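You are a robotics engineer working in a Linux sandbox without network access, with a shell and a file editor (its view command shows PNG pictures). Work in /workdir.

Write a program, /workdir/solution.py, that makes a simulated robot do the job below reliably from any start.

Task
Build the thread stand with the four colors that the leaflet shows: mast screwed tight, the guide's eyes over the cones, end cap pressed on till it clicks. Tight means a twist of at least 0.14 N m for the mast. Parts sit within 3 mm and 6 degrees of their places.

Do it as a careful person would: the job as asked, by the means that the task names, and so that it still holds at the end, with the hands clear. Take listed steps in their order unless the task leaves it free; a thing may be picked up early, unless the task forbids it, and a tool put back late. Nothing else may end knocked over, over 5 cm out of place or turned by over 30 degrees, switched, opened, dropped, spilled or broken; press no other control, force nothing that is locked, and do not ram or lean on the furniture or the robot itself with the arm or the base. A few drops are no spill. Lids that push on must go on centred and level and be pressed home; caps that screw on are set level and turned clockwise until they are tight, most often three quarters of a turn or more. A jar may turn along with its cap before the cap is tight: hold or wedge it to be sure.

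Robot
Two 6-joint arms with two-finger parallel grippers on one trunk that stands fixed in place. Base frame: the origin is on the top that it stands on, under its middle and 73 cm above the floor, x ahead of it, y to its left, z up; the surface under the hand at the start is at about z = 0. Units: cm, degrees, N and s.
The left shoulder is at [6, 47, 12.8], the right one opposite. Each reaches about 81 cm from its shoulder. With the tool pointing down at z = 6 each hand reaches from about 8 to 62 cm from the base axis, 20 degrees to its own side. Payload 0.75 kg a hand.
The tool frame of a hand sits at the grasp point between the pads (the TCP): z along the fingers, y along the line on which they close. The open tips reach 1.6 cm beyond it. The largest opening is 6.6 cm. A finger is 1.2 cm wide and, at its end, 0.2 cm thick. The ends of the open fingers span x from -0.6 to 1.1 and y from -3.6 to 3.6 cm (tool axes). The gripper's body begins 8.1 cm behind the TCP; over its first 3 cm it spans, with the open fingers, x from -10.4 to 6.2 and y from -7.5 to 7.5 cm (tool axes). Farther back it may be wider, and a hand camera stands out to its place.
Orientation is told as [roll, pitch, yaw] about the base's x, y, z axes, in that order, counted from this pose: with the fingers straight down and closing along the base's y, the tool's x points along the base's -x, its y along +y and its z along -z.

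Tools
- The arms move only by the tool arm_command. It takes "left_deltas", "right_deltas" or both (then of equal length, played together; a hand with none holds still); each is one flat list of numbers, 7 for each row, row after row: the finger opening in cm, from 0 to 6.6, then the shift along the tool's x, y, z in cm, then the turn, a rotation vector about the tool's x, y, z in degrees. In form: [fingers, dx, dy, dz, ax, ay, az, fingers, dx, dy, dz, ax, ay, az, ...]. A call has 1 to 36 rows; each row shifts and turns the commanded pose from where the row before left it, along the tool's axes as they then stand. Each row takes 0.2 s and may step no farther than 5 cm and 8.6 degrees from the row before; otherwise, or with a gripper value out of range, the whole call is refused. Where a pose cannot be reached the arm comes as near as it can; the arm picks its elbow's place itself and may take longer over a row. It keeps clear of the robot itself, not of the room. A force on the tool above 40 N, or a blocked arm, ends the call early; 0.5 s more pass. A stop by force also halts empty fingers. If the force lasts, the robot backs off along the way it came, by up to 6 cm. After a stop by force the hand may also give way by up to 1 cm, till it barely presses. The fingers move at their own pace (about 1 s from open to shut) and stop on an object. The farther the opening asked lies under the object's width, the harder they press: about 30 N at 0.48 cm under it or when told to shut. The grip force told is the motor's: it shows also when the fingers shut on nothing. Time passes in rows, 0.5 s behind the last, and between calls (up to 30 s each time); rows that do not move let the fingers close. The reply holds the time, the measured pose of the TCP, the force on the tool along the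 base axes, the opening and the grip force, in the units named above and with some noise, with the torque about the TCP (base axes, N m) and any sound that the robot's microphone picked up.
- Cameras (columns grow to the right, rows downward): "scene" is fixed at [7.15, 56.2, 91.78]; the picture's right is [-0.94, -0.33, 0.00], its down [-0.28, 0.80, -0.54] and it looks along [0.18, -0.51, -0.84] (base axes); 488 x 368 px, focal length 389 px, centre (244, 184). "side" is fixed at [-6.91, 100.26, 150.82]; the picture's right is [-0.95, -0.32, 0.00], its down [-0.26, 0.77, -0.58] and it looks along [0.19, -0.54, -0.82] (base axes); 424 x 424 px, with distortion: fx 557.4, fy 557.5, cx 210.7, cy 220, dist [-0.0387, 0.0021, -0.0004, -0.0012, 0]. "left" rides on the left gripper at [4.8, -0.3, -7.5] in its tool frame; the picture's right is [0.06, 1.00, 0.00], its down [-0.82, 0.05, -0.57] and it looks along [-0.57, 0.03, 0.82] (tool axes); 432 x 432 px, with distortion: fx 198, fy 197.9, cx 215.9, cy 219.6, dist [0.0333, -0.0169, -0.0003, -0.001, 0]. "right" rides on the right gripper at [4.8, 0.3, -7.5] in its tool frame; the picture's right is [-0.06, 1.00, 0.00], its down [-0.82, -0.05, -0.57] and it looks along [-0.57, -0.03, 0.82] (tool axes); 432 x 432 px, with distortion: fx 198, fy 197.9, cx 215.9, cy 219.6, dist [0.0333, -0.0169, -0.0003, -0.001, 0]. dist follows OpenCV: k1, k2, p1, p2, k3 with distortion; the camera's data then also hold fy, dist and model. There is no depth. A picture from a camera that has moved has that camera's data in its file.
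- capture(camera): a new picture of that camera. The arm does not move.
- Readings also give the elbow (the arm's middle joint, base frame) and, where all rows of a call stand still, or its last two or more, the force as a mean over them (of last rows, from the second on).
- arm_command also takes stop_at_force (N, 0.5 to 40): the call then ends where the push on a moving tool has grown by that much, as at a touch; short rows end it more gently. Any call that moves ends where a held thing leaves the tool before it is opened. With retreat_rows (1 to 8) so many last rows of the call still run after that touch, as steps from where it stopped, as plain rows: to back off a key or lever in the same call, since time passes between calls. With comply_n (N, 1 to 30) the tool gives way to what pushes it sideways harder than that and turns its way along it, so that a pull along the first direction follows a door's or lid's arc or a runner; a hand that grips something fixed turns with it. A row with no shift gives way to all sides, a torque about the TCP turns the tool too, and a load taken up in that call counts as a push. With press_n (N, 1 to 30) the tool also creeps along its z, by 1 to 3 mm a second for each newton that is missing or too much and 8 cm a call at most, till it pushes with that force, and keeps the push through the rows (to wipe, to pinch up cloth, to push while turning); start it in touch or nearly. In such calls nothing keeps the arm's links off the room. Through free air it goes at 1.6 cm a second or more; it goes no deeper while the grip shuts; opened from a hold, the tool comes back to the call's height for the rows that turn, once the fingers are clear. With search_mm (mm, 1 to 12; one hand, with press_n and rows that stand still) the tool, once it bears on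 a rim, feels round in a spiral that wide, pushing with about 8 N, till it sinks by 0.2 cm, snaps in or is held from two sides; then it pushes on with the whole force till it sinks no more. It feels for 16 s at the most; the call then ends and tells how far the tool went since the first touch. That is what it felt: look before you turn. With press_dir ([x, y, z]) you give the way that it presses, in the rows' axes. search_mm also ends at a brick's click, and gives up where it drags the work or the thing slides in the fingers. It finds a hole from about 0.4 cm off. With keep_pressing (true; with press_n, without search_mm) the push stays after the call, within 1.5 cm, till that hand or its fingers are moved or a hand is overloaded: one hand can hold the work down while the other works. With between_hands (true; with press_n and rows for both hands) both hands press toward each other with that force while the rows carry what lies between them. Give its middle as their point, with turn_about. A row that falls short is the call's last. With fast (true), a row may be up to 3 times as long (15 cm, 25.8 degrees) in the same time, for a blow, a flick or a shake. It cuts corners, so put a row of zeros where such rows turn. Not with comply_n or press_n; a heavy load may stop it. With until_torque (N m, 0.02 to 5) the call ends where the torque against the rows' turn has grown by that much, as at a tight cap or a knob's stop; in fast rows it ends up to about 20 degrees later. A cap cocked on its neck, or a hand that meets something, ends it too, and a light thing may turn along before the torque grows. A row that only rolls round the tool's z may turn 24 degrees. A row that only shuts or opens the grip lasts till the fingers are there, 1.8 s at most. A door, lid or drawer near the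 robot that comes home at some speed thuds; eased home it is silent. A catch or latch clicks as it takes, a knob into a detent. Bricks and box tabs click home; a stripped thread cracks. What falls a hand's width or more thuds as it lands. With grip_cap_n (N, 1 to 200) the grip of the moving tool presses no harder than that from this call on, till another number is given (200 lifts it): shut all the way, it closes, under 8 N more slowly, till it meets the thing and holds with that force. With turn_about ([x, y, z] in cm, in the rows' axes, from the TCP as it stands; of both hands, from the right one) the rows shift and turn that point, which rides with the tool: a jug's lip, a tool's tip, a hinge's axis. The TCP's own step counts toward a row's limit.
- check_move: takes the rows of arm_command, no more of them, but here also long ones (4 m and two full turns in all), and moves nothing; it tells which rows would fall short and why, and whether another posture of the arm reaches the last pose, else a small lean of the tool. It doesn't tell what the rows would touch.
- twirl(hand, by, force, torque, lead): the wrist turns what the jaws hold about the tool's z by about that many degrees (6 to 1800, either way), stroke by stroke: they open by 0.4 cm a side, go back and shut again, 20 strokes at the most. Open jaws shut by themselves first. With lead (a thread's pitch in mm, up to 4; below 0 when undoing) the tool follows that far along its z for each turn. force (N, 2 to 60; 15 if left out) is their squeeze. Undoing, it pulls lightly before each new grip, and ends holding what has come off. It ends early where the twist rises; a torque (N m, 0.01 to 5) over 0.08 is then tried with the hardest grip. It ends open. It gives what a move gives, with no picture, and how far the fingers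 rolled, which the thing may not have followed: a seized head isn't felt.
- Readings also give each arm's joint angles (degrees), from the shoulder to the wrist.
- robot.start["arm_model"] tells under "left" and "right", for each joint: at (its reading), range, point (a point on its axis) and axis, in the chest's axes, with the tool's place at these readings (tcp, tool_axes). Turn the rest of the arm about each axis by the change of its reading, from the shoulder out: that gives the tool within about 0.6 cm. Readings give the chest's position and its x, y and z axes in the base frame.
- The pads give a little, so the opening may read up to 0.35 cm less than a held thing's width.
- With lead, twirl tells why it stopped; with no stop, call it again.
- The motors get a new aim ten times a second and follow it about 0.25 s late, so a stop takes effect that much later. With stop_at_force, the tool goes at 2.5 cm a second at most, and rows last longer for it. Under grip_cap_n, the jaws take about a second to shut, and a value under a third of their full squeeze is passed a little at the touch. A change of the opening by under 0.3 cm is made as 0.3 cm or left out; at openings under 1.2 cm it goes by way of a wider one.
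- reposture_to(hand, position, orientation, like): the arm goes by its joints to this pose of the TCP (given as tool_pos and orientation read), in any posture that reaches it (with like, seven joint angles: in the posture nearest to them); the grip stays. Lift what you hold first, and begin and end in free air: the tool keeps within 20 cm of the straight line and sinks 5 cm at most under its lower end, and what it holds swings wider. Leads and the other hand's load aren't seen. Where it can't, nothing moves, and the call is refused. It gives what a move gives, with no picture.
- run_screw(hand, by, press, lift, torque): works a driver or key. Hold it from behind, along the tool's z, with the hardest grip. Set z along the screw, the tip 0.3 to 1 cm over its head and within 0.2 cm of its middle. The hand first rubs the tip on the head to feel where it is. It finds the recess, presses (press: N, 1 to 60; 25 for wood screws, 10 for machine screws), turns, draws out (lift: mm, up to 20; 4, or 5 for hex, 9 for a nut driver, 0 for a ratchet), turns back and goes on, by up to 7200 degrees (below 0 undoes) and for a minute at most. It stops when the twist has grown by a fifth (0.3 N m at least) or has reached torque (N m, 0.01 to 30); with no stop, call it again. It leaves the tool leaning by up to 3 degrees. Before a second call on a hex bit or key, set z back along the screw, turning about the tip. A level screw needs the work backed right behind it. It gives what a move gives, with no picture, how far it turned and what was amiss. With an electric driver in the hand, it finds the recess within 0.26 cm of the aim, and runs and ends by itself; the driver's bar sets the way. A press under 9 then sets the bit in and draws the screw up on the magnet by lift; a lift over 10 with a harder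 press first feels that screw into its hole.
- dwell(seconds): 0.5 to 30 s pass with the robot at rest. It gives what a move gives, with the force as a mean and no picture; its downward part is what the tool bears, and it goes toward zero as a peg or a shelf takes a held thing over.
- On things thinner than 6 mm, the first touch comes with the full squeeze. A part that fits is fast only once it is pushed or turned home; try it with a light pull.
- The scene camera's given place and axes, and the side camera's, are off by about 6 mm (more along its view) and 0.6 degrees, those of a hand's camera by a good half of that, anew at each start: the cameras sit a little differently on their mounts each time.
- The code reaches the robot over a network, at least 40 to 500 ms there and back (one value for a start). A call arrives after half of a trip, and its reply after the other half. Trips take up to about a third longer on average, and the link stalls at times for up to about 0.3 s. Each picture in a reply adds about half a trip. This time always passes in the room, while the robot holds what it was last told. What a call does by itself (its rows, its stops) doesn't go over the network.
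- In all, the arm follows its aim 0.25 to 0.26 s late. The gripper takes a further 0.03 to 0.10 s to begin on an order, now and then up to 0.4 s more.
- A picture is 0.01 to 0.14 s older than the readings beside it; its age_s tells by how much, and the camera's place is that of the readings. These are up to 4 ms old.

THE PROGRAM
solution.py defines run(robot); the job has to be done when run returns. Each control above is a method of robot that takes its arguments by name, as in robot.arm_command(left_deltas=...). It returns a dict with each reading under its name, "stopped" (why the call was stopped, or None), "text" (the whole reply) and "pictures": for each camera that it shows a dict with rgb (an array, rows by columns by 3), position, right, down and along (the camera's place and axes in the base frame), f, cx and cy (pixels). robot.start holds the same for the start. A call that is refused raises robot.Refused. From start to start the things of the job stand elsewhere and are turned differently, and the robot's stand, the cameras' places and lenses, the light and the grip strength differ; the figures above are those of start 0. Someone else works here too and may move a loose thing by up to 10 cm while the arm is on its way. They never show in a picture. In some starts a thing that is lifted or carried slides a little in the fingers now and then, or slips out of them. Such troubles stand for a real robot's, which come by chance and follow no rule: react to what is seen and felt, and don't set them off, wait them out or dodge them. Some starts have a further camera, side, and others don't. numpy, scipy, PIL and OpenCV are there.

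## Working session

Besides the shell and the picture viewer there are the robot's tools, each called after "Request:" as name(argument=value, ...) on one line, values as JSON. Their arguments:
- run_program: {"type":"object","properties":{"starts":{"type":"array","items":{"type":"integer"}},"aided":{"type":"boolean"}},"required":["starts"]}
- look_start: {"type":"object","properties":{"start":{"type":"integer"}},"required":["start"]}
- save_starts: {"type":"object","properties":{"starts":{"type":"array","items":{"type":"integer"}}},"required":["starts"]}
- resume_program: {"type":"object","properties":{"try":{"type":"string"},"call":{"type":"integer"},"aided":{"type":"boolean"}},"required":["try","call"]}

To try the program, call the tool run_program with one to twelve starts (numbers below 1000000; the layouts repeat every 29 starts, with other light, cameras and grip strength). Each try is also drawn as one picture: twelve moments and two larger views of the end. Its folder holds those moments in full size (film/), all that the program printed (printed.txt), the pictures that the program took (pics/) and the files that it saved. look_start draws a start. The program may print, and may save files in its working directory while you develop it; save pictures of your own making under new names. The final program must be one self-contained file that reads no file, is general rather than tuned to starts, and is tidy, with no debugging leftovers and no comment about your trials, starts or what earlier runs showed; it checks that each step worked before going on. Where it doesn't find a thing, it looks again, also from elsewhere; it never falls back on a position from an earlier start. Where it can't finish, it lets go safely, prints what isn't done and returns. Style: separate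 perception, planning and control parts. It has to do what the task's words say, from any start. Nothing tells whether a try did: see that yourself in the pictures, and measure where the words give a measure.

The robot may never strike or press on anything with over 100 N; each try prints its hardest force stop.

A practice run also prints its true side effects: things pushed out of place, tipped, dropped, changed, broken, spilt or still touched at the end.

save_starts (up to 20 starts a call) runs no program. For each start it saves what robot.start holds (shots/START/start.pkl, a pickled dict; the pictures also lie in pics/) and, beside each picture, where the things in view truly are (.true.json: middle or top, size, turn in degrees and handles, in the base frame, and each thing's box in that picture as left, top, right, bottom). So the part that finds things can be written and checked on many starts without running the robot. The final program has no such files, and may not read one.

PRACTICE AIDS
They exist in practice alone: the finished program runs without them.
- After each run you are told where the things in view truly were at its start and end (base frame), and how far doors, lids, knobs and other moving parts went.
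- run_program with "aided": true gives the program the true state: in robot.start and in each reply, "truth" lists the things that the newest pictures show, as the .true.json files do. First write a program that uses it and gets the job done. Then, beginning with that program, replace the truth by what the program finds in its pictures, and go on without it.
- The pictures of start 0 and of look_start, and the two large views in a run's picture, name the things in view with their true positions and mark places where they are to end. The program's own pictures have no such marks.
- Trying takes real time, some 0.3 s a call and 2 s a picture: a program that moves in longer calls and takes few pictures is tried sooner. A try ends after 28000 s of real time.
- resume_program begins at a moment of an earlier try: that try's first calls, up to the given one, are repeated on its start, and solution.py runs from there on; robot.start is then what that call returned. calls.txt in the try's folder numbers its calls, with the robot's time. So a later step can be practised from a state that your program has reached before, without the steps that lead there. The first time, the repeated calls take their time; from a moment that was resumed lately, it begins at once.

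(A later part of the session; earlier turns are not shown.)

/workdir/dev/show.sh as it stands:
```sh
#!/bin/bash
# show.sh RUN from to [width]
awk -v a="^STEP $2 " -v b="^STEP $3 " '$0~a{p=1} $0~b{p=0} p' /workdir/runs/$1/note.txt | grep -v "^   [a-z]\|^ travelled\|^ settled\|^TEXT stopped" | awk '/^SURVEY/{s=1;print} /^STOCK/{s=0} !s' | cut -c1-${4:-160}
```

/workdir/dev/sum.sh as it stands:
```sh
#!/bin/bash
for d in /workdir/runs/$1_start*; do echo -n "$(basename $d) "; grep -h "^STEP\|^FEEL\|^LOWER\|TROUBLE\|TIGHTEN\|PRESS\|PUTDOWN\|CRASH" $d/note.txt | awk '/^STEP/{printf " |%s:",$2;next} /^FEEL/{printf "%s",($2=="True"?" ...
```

Request:
run_program(starts=[170,179,177,161,173,25])

```text
start 170: the program ran to its end; ended at 888 s after 545 calls; force stops 0; side effects: none; picture: runs/068_start170/film.png
truly, at the start (base frame, cm): cone stand base middle [29.8, -3.0, 4.8], turned -90.0 degrees; cone holder middle [26.0, 19.0, 3.0], turned -90.0 degrees; cone holder middle [26.0, 27.8, 3.0], turned -90.0 degrees; cone holder middle [34.8, 19.0, 3.0], turned -90.0 degrees; cone holder middle [46.1, 32.1, 3.0], turned -156.0 degrees; blue thread cone middle [45.1, -26.0, 6.1], turned 19.0 degrees; white thread cone middle [26.0, -24.5, 6.1], turned -90.0 degrees; black thread cone middle [34.6, -44.2, 6.1], turned 62.0 degrees; beige thread cone middle [35.0, -24.5, 6.1], turned -90.0 degrees; thread guide middle [43.2, -3.0, 1.6], turned -90.0 degrees; mast middle [27.0, 36.8, 13.8], turned -90.0 degrees; end cap middle [44.9, 38.3, 1.9], turned 91.0 degrees; red thread cone middle [26.0, -33.5, 6.1], turned -90.0 degrees; green work board middle [34.5, -3.0, 0.5], turned -90.0 degrees; leaflet middle [62.4, 11.6, 13.3], turned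 -89.0 degrees; peg block middle [27.0, 36.8, 2.5], turned -90.0 degrees
truly, at the end (base frame, cm): cone stand base middle [29.9, -3.0, 4.8], turned -90.0 degrees; cone holder middle [27.4, 0.8, 4.6], turned -96.0 degrees; cone holder middle [27.4, -14.1, 4.6], turned 115.0 degrees; cone holder middle [27.4, 8.2, 4.6], turned -100.0 degrees; cone holder middle [27.4, -6.7, 4.6], turned -164.0 degrees; blue thread cone middle [27.3, 8.2, 8.1], turned 12.0 degrees; white thread cone middle [27.5, 0.9, 8.1], turned -74.0 degrees; black thread cone middle [27.3, -6.7, 8.1], turned 114.0 degrees; beige thread cone middle [27.4, -14.2, 8.1], turned -80.0 degrees; thread guide middle [30.7, -2.9, 24.4], turned -91.0 degrees; mast middle [33.6, -3.0, 15.0], turned -123.0 degrees; end cap middle [33.6, -3.0, 26.1], turned 55.0 degrees; red thread cone middle [26.0, -33.5, 6.1], turned -90.0 degrees; peg block middle [27.0, 36.8, 2.5], turned -90.0 degrees
The leaflet shows: blue, white, black, beige
The thread stand is built.

start 179: the program ran to its end; ended at 894 s after 614 calls; force stops 0; side effects: none; picture: runs/068_start179/film.png
truly, at the start (base frame, cm): cone stand base middle [27.3, 2.3, 4.8], turned 92.0 degrees; cone holder middle [36.2, 44.4, 3.0], turned 6.0 degrees; cone holder middle [26.0, 32.8, 3.0], turned -90.0 degrees; cone holder middle [34.8, 24.0, 3.0], turned -90.0 degrees; cone holder middle [44.2, 26.0, 3.0], turned -127.0 degrees; blue thread cone middle [43.2, -24.9, 6.1], turned 41.0 degrees; white thread cone middle [26.0, -19.5, 6.1], turned -90.0 degrees; black thread cone middle [37.8, -38.8, 6.1], turned 123.0 degrees; beige thread cone middle [35.0, -19.5, 6.1], turned -90.0 degrees; thread guide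 middle [43.2, 2.0, 1.6], turned -90.0 degrees; mast middle [27.0, 41.8, 13.8], turned -90.0 degrees; end cap middle [43.9, 39.5, 1.9], turned -49.0 degrees; red thread cone middle [26.0, -28.5, 6.1], turned -90.0 degrees; green work board middle [34.5, 2.0, 0.5], turned -90.0 degrees; leaflet middle [62.6, 5.2, 13.3], turned -89.0 degrees; peg block middle [27.0, 41.8, 2.5], turned -90.0 degrees
truly, at the end (base frame, cm): cone stand base middle [27.3, 2.3, 4.8], turned 91.0 degrees; cone holder middle [29.5, 13.6, 4.6], turned 65.0 degrees; cone holder middle [29.7, 6.1, 4.6], turned -89.0 degrees; cone holder middle [29.9, -1.4, 4.6], turned -107.0 degrees; cone holder middle [30.1, -8.8, 4.6], turned -157.0 degrees; blue thread cone middle [30.3, -8.8, 8.1], turned 22.0 degrees; white thread cone middle [30.0, -1.5, 8.1], turned -74.0 degrees; black thread cone middle [29.8, 6.0, 8.1], turned -131.0 degrees; beige thread cone middle [29.7, 13.6, 8.1], turned 3.0 degrees; thread guide middle [26.5, 2.3, 24.4], turned 91.0 degrees; mast middle [23.6, 2.2, 15.0], turned -173.0 degrees; end cap middle [23.6, 2.2, 26.1], turned -146.0 degrees; red thread cone middle [26.0, -28.5, 6.1], turned -90.0 degrees; peg block middle [27.0, 41.8, 2.5], turned -90.0 degrees
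The leaflet shows: blue, white, black, beige
blue cone: the blue cone is no longer where it was
black cone: stopped in row 5 (right hand): the held thing left the tool; the commanded pose is now the measured one
The thread stand is built.

start 177: the program ran to its end; ended at 855 s after 566 calls; force stops 0; side effects: none; picture: runs/068_start177/film.png
truly, at the start (base frame, cm): cone stand base middle [26.2, -3.4, 4.8], turned -113.0 degrees; cone holder middle [26.0, 19.0, 3.0], turned -90.0 degrees; cone holder middle [43.2, 32.2, 3.0], turned -110.0 degrees; cone holder middle [34.8, 19.0, 3.0], turned -90.0 degrees; cone holder middle [43.6, 24.0, 3.0], turned 112.0 degrees; blue thread cone middle [41.0, -34.3, 6.1], turned -14.0 degrees; white thread cone middle [26.0, -24.5, 6.1], turned -90.0 degrees; black thread cone middle [33.6, -55.9, 2.2], turned -172.0 degrees; beige thread cone middle [35.0, -24.5, 6.1], turned -90.0 degrees; thread guide middle [43.2, -3.0, 1.6], turned -90.0 degrees; mast middle [27.0, 36.8, 13.8], turned -90.0 degrees; end cap middle [40.2, 40.1, 1.9], turned 90.0 degrees; red thread cone middle [26.0, -33.5, 6.1], turned -90.0 degrees; green work board middle [34.5, -3.0, 0.5], turned -90.0 degrees; leaflet middle [60.6, 7.0, 13.3], turned -90.0 degrees; peg block middle [27.0, 36.8, 2.5], turned -90.0 degrees
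truly, at the end (base frame, cm): cone stand base middle [26.7, -3.6, 4.8], turned -112.0 degrees; cone holder middle [25.9, 0.9, 4.6], turned -121.0 degrees; cone holder middle [20.2, -13.1, 4.6], turned -106.0 degrees; cone holder middle [28.7, 7.7, 4.6], turned -106.0 degrees; cone holder middle [23.0, -6.2, 4.6], turned -172.0 degrees; blue thread cone middle [28.8, 7.8, 8.1], turned 2.0 degrees; white thread cone middle [25.8, 0.9, 8.1], turned -65.0 degrees; black thread cone middle [22.9, -6.1, 8.1], turned 145.0 degrees; beige thread cone middle [20.2, -13.1, 8.1], turned -63.0 degrees; thread guide middle [27.5, -3.8, 24.4], turned -114.0 degrees; mast middle [30.1, -5.0, 15.0], turned -124.0 degrees; end cap middle [30.1, -5.0, 26.1], turned -29.0 degrees; red thread cone middle [26.0, -33.5, 6.1], turned -90.0 degrees; peg block middle [26.9, 36.8, 2.5], turned -90.0 degrees
The leaflet shows: blue, white, black, beige
blue cone: the blue cone is no longer where it was
The thread stand is built.

start 161: the program ran to its end; ended at 834 s after 513 calls; force stops 0; side effects: none; picture: runs/068_start161/film.png
truly, at the start (base frame, cm): cone stand base middle [29.8, 2.0, 4.8], turned -90.0 degrees; cone holder middle [26.0, 24.0, 3.0], turned -90.0 degrees; cone holder middle [43.3, 37.5, 3.0], turned -154.0 degrees; cone holder middle [34.8, 24.0, 3.0], turned -90.0 degrees; cone holder middle [35.5, 43.9, 3.0], turned -9.0 degrees; blue thread cone middle [38.7, -38.3, 6.1], turned -72.0 degrees; white thread cone middle [26.0, -19.5, 6.1], turned -90.0 degrees; black thread cone middle [38.4, -29.2, 6.1], turned -139.0 degrees; beige thread cone middle [35.0, -19.5, 6.1], turned -90.0 degrees; thread guide middle [43.2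, 2.0, 1.6], turned -90.0 degrees; mast middle [27.0, 41.8, 13.8], turned -90.0 degrees; end cap middle [43.1, 48.7, 1.1], turned -168.0 degrees; red thread cone middle [26.0, -28.5, 6.1], turned -90.0 degrees; green work board middle [34.5, 2.0, 0.5], turned -90.0 degrees; peg block middle [27.0, 41.8, 2.5], turned -90.0 degrees; leaflet middle [62.8, 17.3, 13.3], turned -88.0 degrees
truly, at the end (base frame, cm): cone stand base middle [29.8, 2.0, 4.8], turned -90.0 degrees; cone holder middle [27.4, 5.8, 4.6], turned -106.0 degrees; cone holder middle [27.4, -1.7, 4.6], turned 155.0 degrees; cone holder middle [27.4, 13.3, 4.6], turned -100.0 degrees; cone holder middle [27.3, -9.2, 4.6], turned 49.0 degrees; blue thread cone middle [27.5, 13.4, 8.1], turned -37.0 degrees; white thread cone middle [27.4, 5.9, 8.1], turned -72.0 degrees; black thread cone middle [27.4, -1.6, 8.1], turned -113.0 degrees; beige thread cone middle [27.3, -9.1, 8.1], turned -72.0 degrees; thread guide middle [30.7, 1.9, 24.4], turned -89.0 degrees; mast middle [33.5, 2.0, 15.0], turned -134.0 degrees; end cap middle [33.5, 2.0, 26.1], turned 69.0 degrees; red thread cone middle [26.0, -28.5, 6.1], turned -90.0 degrees; peg block middle [27.0, 41.8, 2.5], turned -90.0 degrees
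The leaflet shows: blue, white, black, beige
thread guide: stopped in row 7 (left hand): the held thing left the tool; the commanded pose is now the measured one
The thread stand is built.

start 173: the program ran to its end; ended at 792 s after 515 calls; force stops 0; side effects: none; picture: runs/068_start173/film.png
truly, at the start (base frame, cm): cone stand base middle [29.8, 2.0, 4.8], turned -90.0 degrees; cone holder middle [43.4, 36.1, 3.0], turned 151.0 degrees; cone holder middle [44.5, 26.9, 3.0], turned 18.0 degrees; cone holder middle [34.8, 24.0, 3.0], turned -90.0 degrees; cone holder middle [35.2, 39.7, 3.0], turned -168.0 degrees; blue thread cone middle [35.0, -28.5, 6.1], turned -90.0 degrees; white thread cone middle [43.2, -25.5, 6.1], turned 67.0 degrees; black thread cone middle [38.6, -37.6, 6.1], turned 7.0 degrees; beige thread cone middle [35.0, -19.5, 6.1], turned -90.0 degrees; thread guide middle [43.2, 2.0, 1.6], turned -90.0 degrees; mast middle [27.0, 41.8, 13.8], turned -90.0 degrees; end cap middle [24.0, 50.3, 1.0], turned 131.0 degrees; red thread cone middle [26.0, -28.5, 6.1], turned -90.0 degrees; green work board middle [34.5, 2.0, 0.5], turned -90.0 degrees; leaflet middle [60.0, 18.5, 13.3], turned -89.0 degrees; peg block middle [27.0, 41.8, 2.5], turned -90.0 degrees
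truly, at the end (base frame, cm): cone stand base middle [29.8, 2.0, 4.8], turned -90.0 degrees; cone holder middle [27.4, 5.8, 4.6], turned 153.0 degrees; cone holder middle [27.3, -1.7, 4.6], turned 9.0 degrees; cone holder middle [27.4, 13.3, 4.6], turned -92.0 degrees; cone holder middle [27.3, -9.2, 4.6], turned -82.0 degrees; blue thread cone middle [27.5, 13.4, 8.1], turned -56.0 degrees; white thread cone middle [27.4, 6.0, 8.1], turned 87.0 degrees; black thread cone middle [27.2, -1.6, 8.1], turned 59.0 degrees; beige thread cone middle [27.3, -9.2, 8.1], turned -63.0 degrees; thread guide middle [30.7, 2.0, 24.4], turned -90.0 degrees; mast middle [33.5, 2.0, 15.0], turned -140.0 degrees; end cap middle [33.5, 2.0, 26.1], turned -167.0 degrees; red thread cone middle [26.0, -28.5, 6.1], turned -90.0 degrees; peg block middle [27.0, 41.8, 2.5], turned -90.0 degrees
The leaflet shows: blue, white, black, beige
The thread stand is built.

start 25: the program ran to its end; ended at 919 s after 553 calls; force stops 0; side effects: none; picture: runs/068_start25/film.png
truly, at the start (base frame, cm): cone stand base middle [29.8, -3.0, 4.8], turned -90.0 degrees; cone holder middle [26.0, 19.0, 3.0], turned -90.0 degrees; cone holder middle [26.0, 27.8, 3.0], turned -90.0 degrees; cone holder middle [34.8, 19.0, 3.0], turned -90.0 degrees; cone holder middle [46.1, 32.1, 3.0], turned -156.0 degrees; blue thread cone middle [45.1, -26.0, 6.1], turned 19.0 degrees; white thread cone middle [26.0, -24.5, 6.1], turned -90.0 degrees; black thread cone middle [34.6, -44.2, 6.1], turned 62.0 degrees; beige thread cone middle [35.0, -24.5, 6.1], turned -90.0 degrees; thread guide middle [43.2, -3.0, 1.6], turned -90.0 degrees; mast middle [27.0, 36.8, 13.8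], turned -90.0 degrees; end cap middle [44.9, 38.3, 1.9], turned 91.0 degrees; green work board middle [34.5, -3.0, 0.5], turned -90.0 degrees; red thread cone middle [26.0, -33.5, 6.1], turned -90.0 degrees; leaflet middle [62.4, 11.6, 13.3], turned -89.0 degrees; peg block middle [27.0, 36.8, 2.5], turned -90.0 degrees
truly, at the end (base frame, cm): cone stand base middle [29.8, -3.0, 4.8], turned -90.0 degrees; cone holder middle [27.4, 0.8, 4.6], turned -105.0 degrees; cone holder middle [27.2, -14.2, 4.6], turned 144.0 degrees; cone holder middle [27.3, 8.2, 4.6], turned -96.0 degrees; cone holder middle [27.4, -6.8, 4.6], turned 178.0 degrees; blue thread cone middle [27.3, 8.4, 8.1], turned 15.0 degrees; white thread cone middle [27.5, 0.8, 8.1], turned -94.0 degrees; black thread cone middle [27.4, -6.8, 8.1], turned 122.0 degrees; beige thread cone middle [27.2, -14.2, 8.1], turned -71.0 degrees; thread guide middle [30.7, -3.0, 24.4], turned -91.0 degrees; mast middle [33.5, -3.0, 15.0], turned -117.0 degrees; end cap middle [33.5, -3.0, 26.1], turned 14.0 degrees; red thread cone middle [26.0, -33.5, 6.1], turned -90.0 degrees; peg block middle [27.0, 36.8, 2.5], turned -90.0 degrees
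The leaflet shows: blue, white, black, beige
The thread stand is built.
```

```bash
cd /workdir && dev/sum.sh 068; for d in runs/068_start*; do echo $d; dev/show.sh $(basename $d) 8 9 | grep "^LOWER\|^THREAD\|^EASE"; done; dev/show.sh 068_start161 9 10 200 | grep -v "^  #" | head -70
```

```text
068_start161  |0:+ |1:+ |2:+ |3:+ |4:-+ |5:+ |6:+ |7:+ |8:--+TT |9:>!+ |10:>+-PT CALLS 513 MB 282 cpu 101.25
      1 TROUBLE stopped in row 7 (left hand): the held thing left the tool; the commanded pose is now the measured one
068_start170  |0:+ |1:+ |2:+ |3:>+ |4:+ |5:+ |6:+ |7:+ |8:+TFTFTFTFTFTFTT |9:>+ |10:-+-PT CALLS 545 MB 267 cpu 78.4
068_start173  |0:+ |1:+ |2:+ |3:+ |4:-+ |5:+ |6:+ |7:+ |8:--+TFTFTT |9:>-+ |10:+-PT CALLS 515 MB 266 cpu 91.74
068_start177  |0:+ |1:+ |2:----+ |3:+ |4:!+ |5:+ |6:>+ |7:+ |8:--+TFTT |9:>+ |10:>+-PT CALLS 566 MB 268 cpu 101.0
      1 TROUBLE the blue cone is no longer where it was ['pick', 'look', 'check']
068_start179  |0:+ |1:+ |2:+ |3:+ |4:!+ |5:+ |6:!>+ |7:>+ |8:-----+TFTFTT |9:>+ |10:-+-PT CALLS 614 MB 267 cpu 107.2
      1 TROUBLE the blue cone is no longer where it was ['pick', 'look', 'check']
      1 TROUBLE stopped in row 5 (right hand): the held thing left the tool; the commanded pose is now the measured on
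068_start25  |0:+ |1:+ |2:+ |3:>+ |4:+ |5:+ |6:+ |7:+ |8:--+TFTFTFTFTFTT |9:>+ |10:+-PT CALLS 553 MB 267 cpu 86.26
runs/068_start161
LOWER True [ 0.16  0.09 -0.06] F [  6.5 -12.9   4.7]
THREAD [  0.24  -0.42 -69.27] [0.04 0.01 0.  ] [0.01 0.04 0.14]
EASE True [ 0.19  0.02 -0.07] F [-7.8 10.2 -6.2] elbow 28.68
runs/068_start170
LOWER True [-0.1  -0.26  0.  ] F [ 5.3 -9.8  2.4]
THREAD [  0.75  -0.13 -49.28] [ 0.07 -0.02 -0.04] [-0.09  0.02  0.14]
EASE True [ 0.04 -0.05 -0.03] F [-2.   2.6  1.6] elbow 30.6
runs/068_start173
LOWER True [ 0.05  0.01 -0.06] F [  5.4 -10.1   6.5]
THREAD [  0.63   0.35 -69.52] [-0.03 -0.   -0.03] [0.02 0.06 0.09]
EASE True [ 0.22  0.02 -0.08] F [-8.3  9.8 -3.7] elbow 31.26
runs/068_start177
LOWER True [-0.05  0.06 -0.07] F [  7.7 -13.9   6.1]
THREAD [  0.14  -0.01 -29.99] [-0.01  0.   -0.01] [0.16 0.05 0.02]
EASE True [-0.11  0.01 -0.08] F [  5.6 -10.3  10. ] elbow 29.55
runs/068_start179
LOWER True [-0.04  0.32 -0.02] F [  6.3 -13.    6.6]
THREAD [   0.29   -1.95 -119.84] [ 0.09 -0.2  -0.05] [-0.22  0.07  0.04]
EASE True [-0.03  0.41 -0.07] F [0.1 1.  5.6] elbow 49.7
runs/068_start25
LOWER True [ 0.25  0.52 -0.01] F [ 4.3 -7.8  2.9]
THREAD [  0.74  -1.17 -49.32] [ 0.11 -0.01 -0.04] [0.   0.12 0.16]
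EASE True [ 0.27  0.54 -0.05] F [-5.7  8.  -1. ] elbow 33.6
STEP 9 thread guide MB 267
PICK thread guide left lean 10 p[46.14  2.06  0.92] t0.0/-26 y-89.7 q [51. 56. 39. -8. 79. 52.]
 refit thread guide v80 1 p[46.15  2.01  0.89] t0.0/180 y-89.7 moved [ 0.01 -0.05 -0.03] 0.99/395 
 load v81 slid [-0.02  0.01 -0.09] turned [ 0.59 -1.26  0.18] 0.99/391 WIDE  g2.49
PUTDOWN left p[34.51 30.16  2.72] t170.9/-84 y90.2
 load v82 slid [-0.03  0.05 -0.03] turned [-0.33  0.08  0.06] 0.99/374 WIDE  g2.49
 refit thread guide v83 1 p[34.5  30.06  0.88] t0.0/73 y-179.9 moved [-0.06  0.02 -0.02] 0.97/349 
PICK thread guide left lean 30 p[34.5  30.06  0.88] t0.0/73 y-179.9 q [  8.   5. 133.  43.  47.  67.]
 refit thread guide v84 1 p[34.47 30.04  0.87] t0.0/116 y-179.9 moved [-0.02 -0.02 -0.01] 0.91/273 
 load v85 slid [0.02 0.01 0.06] turned [ 0.61 -0.13 -1.29] 0.92/104 WIDE  g1.10
INSERT left q [  72.   24.   56.  -29.   90. -110.]
TEXT heard: thud | stopped in row 7 (left hand): the held thing left the tool; the commanded pose is now the measured one
TROUBLE stopped in row 7 (left hand): the held thing left the tool; the commanded pose is now the measured one ['insert', 'outer', 'travel', 'follow', 'send']
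SURVEY 0
STOCK 15 board [34.67  2.    0.32] 
PICK thread guide left lean 30 p[31.63 27.31  0.92] t0.0/-134 y159.9 q [ 14.   8. 128.  38.  55.  58.]
 refit thread guide v102 1 p[31.62 27.34  0.9 ] t0.0/59 y159.9 moved [-0.01  0.03 -0.02] 0.95/270 
 load v103 slid [-0.03 -0.    0.05] turned [ 0.28 -0.45 -1.23] 0.91/101 WIDE  g1.10
INSERT left q [  73.   24.   56.  -30.   90. -110.]
 load v104 slid [-0.01  0.1  -0.12] turned [ 0.82 -1.34 -0.02] 0.94/103 WIDE  g1.08
 load v105 slid [-0.   -0.01  0.1 ] turned [ 0.17  0.86 -0.25] 0.95/104 WIDE  g1.08
 refit base v105 1 p[30.03  2.09  0.92] t0.0/-94 y-89.5 moved [ 0.02  0.14 -0.  ] 0.95/21 
 refit mast v105 1 p[33.76  1.93  3.71] t0.5/-178 y-89.5 moved [ 0.12 -0.19 -0.02] 0.87/113 
FEEL True off [-0.   -0.01] h [ 0.73  0.38  0.23  0.2  -0.07 -0.26 -0.54] side [0.14 0.05 0.04 0.03 0.05 0.01 0.05] Fz 3.3
 load v106 slid [ 0.01 -0.02 -0.01] turned [-0.2  -0.05 -0.17] 0.95/105 WIDE  g1.08
 load v107 slid [-0.03 -0.01 -0.01] turned [-0.04  0.31 -0.05] 0.98/82 WIDE  g1.08
LOWER True [ 0.07  0.02 -0.02] F [  4.1 -11.6   4. ]
EASE True [0.09 0.06 0.21] F [-1.1  2.6 -2.6] elbow 57.8
 refit thread guide v108 1 p[33.68  1.85 23.69] t5.3/175 y-88.4 moved [ 0.11 -0.08  0.03] 0.96/232 
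 refit base v108 1 p[29.99  1.95  0.92] t0.0/128 y-89.7 moved [-0.04 -0.13  0.  ] 0.98/61 
SEATED thread guide p[ 0.12 -0.06  0.02] t5.3/-95 y1.4
```

View /workdir/runs/068_start161/film.png

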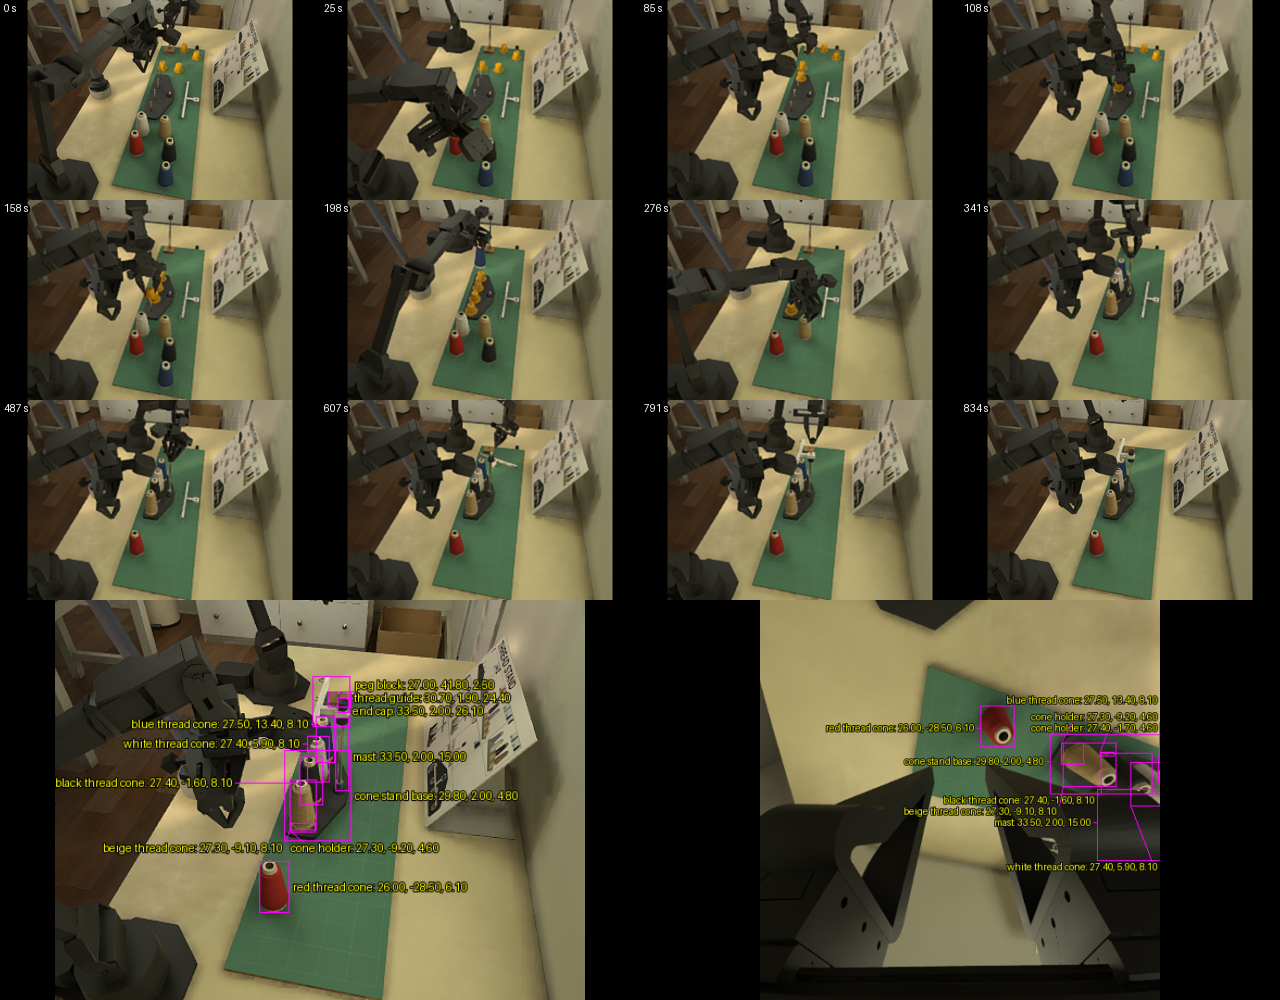

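```bash
cd /workdir && dev/show.sh 068_start161 9 10 220 | sed -n 20,40p; ls -d runs/*_start161; grep -h "TROUBLE" runs/05*_start161/note.txt; grep -c . runs/068_start170/note.txt; dev/show.sh 068_start170 8 9 | grep "^STROKE\|^TIGHTEN\|STRADDLE"
```

```text
  #372 593.6s  l n30 [34.1, 36.4, 7.5] [1.2, 28.1, 89.5] F[0.7, -0.3, 2.4] T[-0.06, 0.16, -0.09] g3.30/0 
 refit thread guide v84 1 p[34.47 30.04  0.87] t0.0/116 y-179.9 moved [-0.02 -0.02 -0.01] 0.91/273 
  #374 595.5s  l n5 [34.14, 33.42, 2.94] [0.4, 28.6, 88.8] F[1.5, 1.2, 3.1] T[-0.02, 0.18, -0.2] g3.30/0 
  #375 596.4s  l n2 [34.19, 33.27, 2.58] [0.5, 29.0, 90.1] F[0.9, 1.0, 2.5] T[-0.03, 0.18, -0.18] g3.30/0 
  #376 597.8s  l n2 [34.16, 33.17, 2.55] [0.8, 29.0, 90.7] F[2.3, 0.5, 5.4] T[0.03, 0.18, -0.19] g1.10/33 
  #377 599.6s  l n6 [34.16, 33.2, 6.73] [0.6, 29.1, 90.6] F[-0.7, -0.1, -5.5] T[-0.03, -0.19, 0.12] g1.10/33 
 load v85 slid [0.02 0.01 0.06] turned [ 0.61 -0.13 -1.29] 0.92/104 WIDE  g1.10
INSERT left q [  72.   24.   56.  -29.   90. -110.]
  #379 605.4s  l n36 [32.08, 31.62, 11.19] [1.9, 29.0, 55.6] F[-1.1, -0.1, 0.3] T[0.03, -0.02, 0.01] g0.00/26 stopped in row 7 (left hand): the held thing left the tool; the commanded pose is now the measured one
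TEXT heard: thud | stopped in row 7 (left hand): the held thing left the tool; the commanded pose is now the measured one
TROUBLE stopped in row 7 (left hand): the held thing left the tool; the commanded pose is now the measured one ['insert', 'outer', 'travel', 'follow', 'send']
  #380 606.2s {'grip_cap_n': 200} l n1 [32.08, 31.63, 11.19] [1.9, 29.0, 55.6] F[-0.8, -0.7, -0.6] T[0.03, -0.05, 0.02] g0.00/26 r n1 [24.07, -36.42, 33.42] [1.2, 0.7, 23.8] F[0.5, 0.8, -0.5] T[-0.03, 0.0, -0.02] g5.96/0
  #381 607.2s  l n2 [32.06, 31.63, 11.35] [1.5, 28.9, 55.3] F[2.2, -0.2, -2.8] T[-0.08, 0.17, -0.07] g0.00/26 
  #382 608.5s  l n2 [32.1, 31.63, 11.37] [1.4, 28.8, 55.2] F[2.6, -1.5, -1.6] T[0.08, 0.17, -0.15] g2.00/0 
SURVEY 0
STOCK 15 board [34.67  2.    0.32] 
PICK thread guide left lean 30 p[31.63 27.31  0.92] t0.0/-134 y159.9 q [ 14.   8. 128.  38.  55.  58.]
  #410 648.7s  r n10 [24.52, -36.18, 33.41] [1.0, 0.5, 24.1] F[3.4, 1.7, 2.4] T[0.16, -0.15, 0.02] g6.58/0 
  #411 654.2s  l n24 [33.38, 33.22, 7.69] [1.2, 28.0, 69.3] F[2.9, 0.4, 2.3] T[0.02, 0.16, -0.13] g3.26/0 
 refit thread guide v102 1 p[31.62 27.34  0.9 ] t0.0/59 y159.9 moved [-0.01  0.03 -0.02] 0.95/270 
  #413 656.0s  l n5 [32.47, 30.6, 3.11] [0.3, 28.4, 68.4] F[0.8, 0.0, 3.2] T[0.02, 0.18, -0.15] g3.26/0 
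runs/050_start161
runs/068_start161
771
STRADDLE
STROKE {'firmly': False} True 0.06
TIGHTEN False right [-0.22  0.39  0.09] lean 11.46
STROKE {'firmly': True} False 0.04
STROKE {'firmly': False} False 0.01
STROKE {'firmly': False} False 0.07
STROKE {'firmly': False} True 0.05
TIGHTEN False right [-0.17  0.13  0.06] lean 11.88
STROKE {'firmly': True} False 0.03
STROKE {'firmly': False} True 0.02
TIGHTEN False right [0.32 0.01 0.01] lean 11.69
STROKE {'firmly': True} False 0.04
STROKE {'firmly': False} True 0.05
TIGHTEN False right [0.02 0.21 0.05] lean 12.17
STROKE {'firmly': True} False 0.03
STROKE {'firmly': False} False 0.08
STROKE {'firmly': False} True 0.04
TIGHTEN False right [0.09 0.26 0.06] lean 11.98
STROKE {'firmly': True} False 0.05
STROKE {'firmly': False} True 0.09
TIGHTEN False right [-0.07  0.05  0.09] lean 11.66
STROKE {'firmly': True} False 0.05
STROKE {'firmly': False} False 0.08
STROKE {'firmly': False} False 0.09
STROKE {'firmly': False} False 0.11
STROKE {'firmly': False} True 0.07
TIGHTEN True right [-0.17  0.26  0.34] lean 11.53
STROKE {'firmly': True} True 0.1
```

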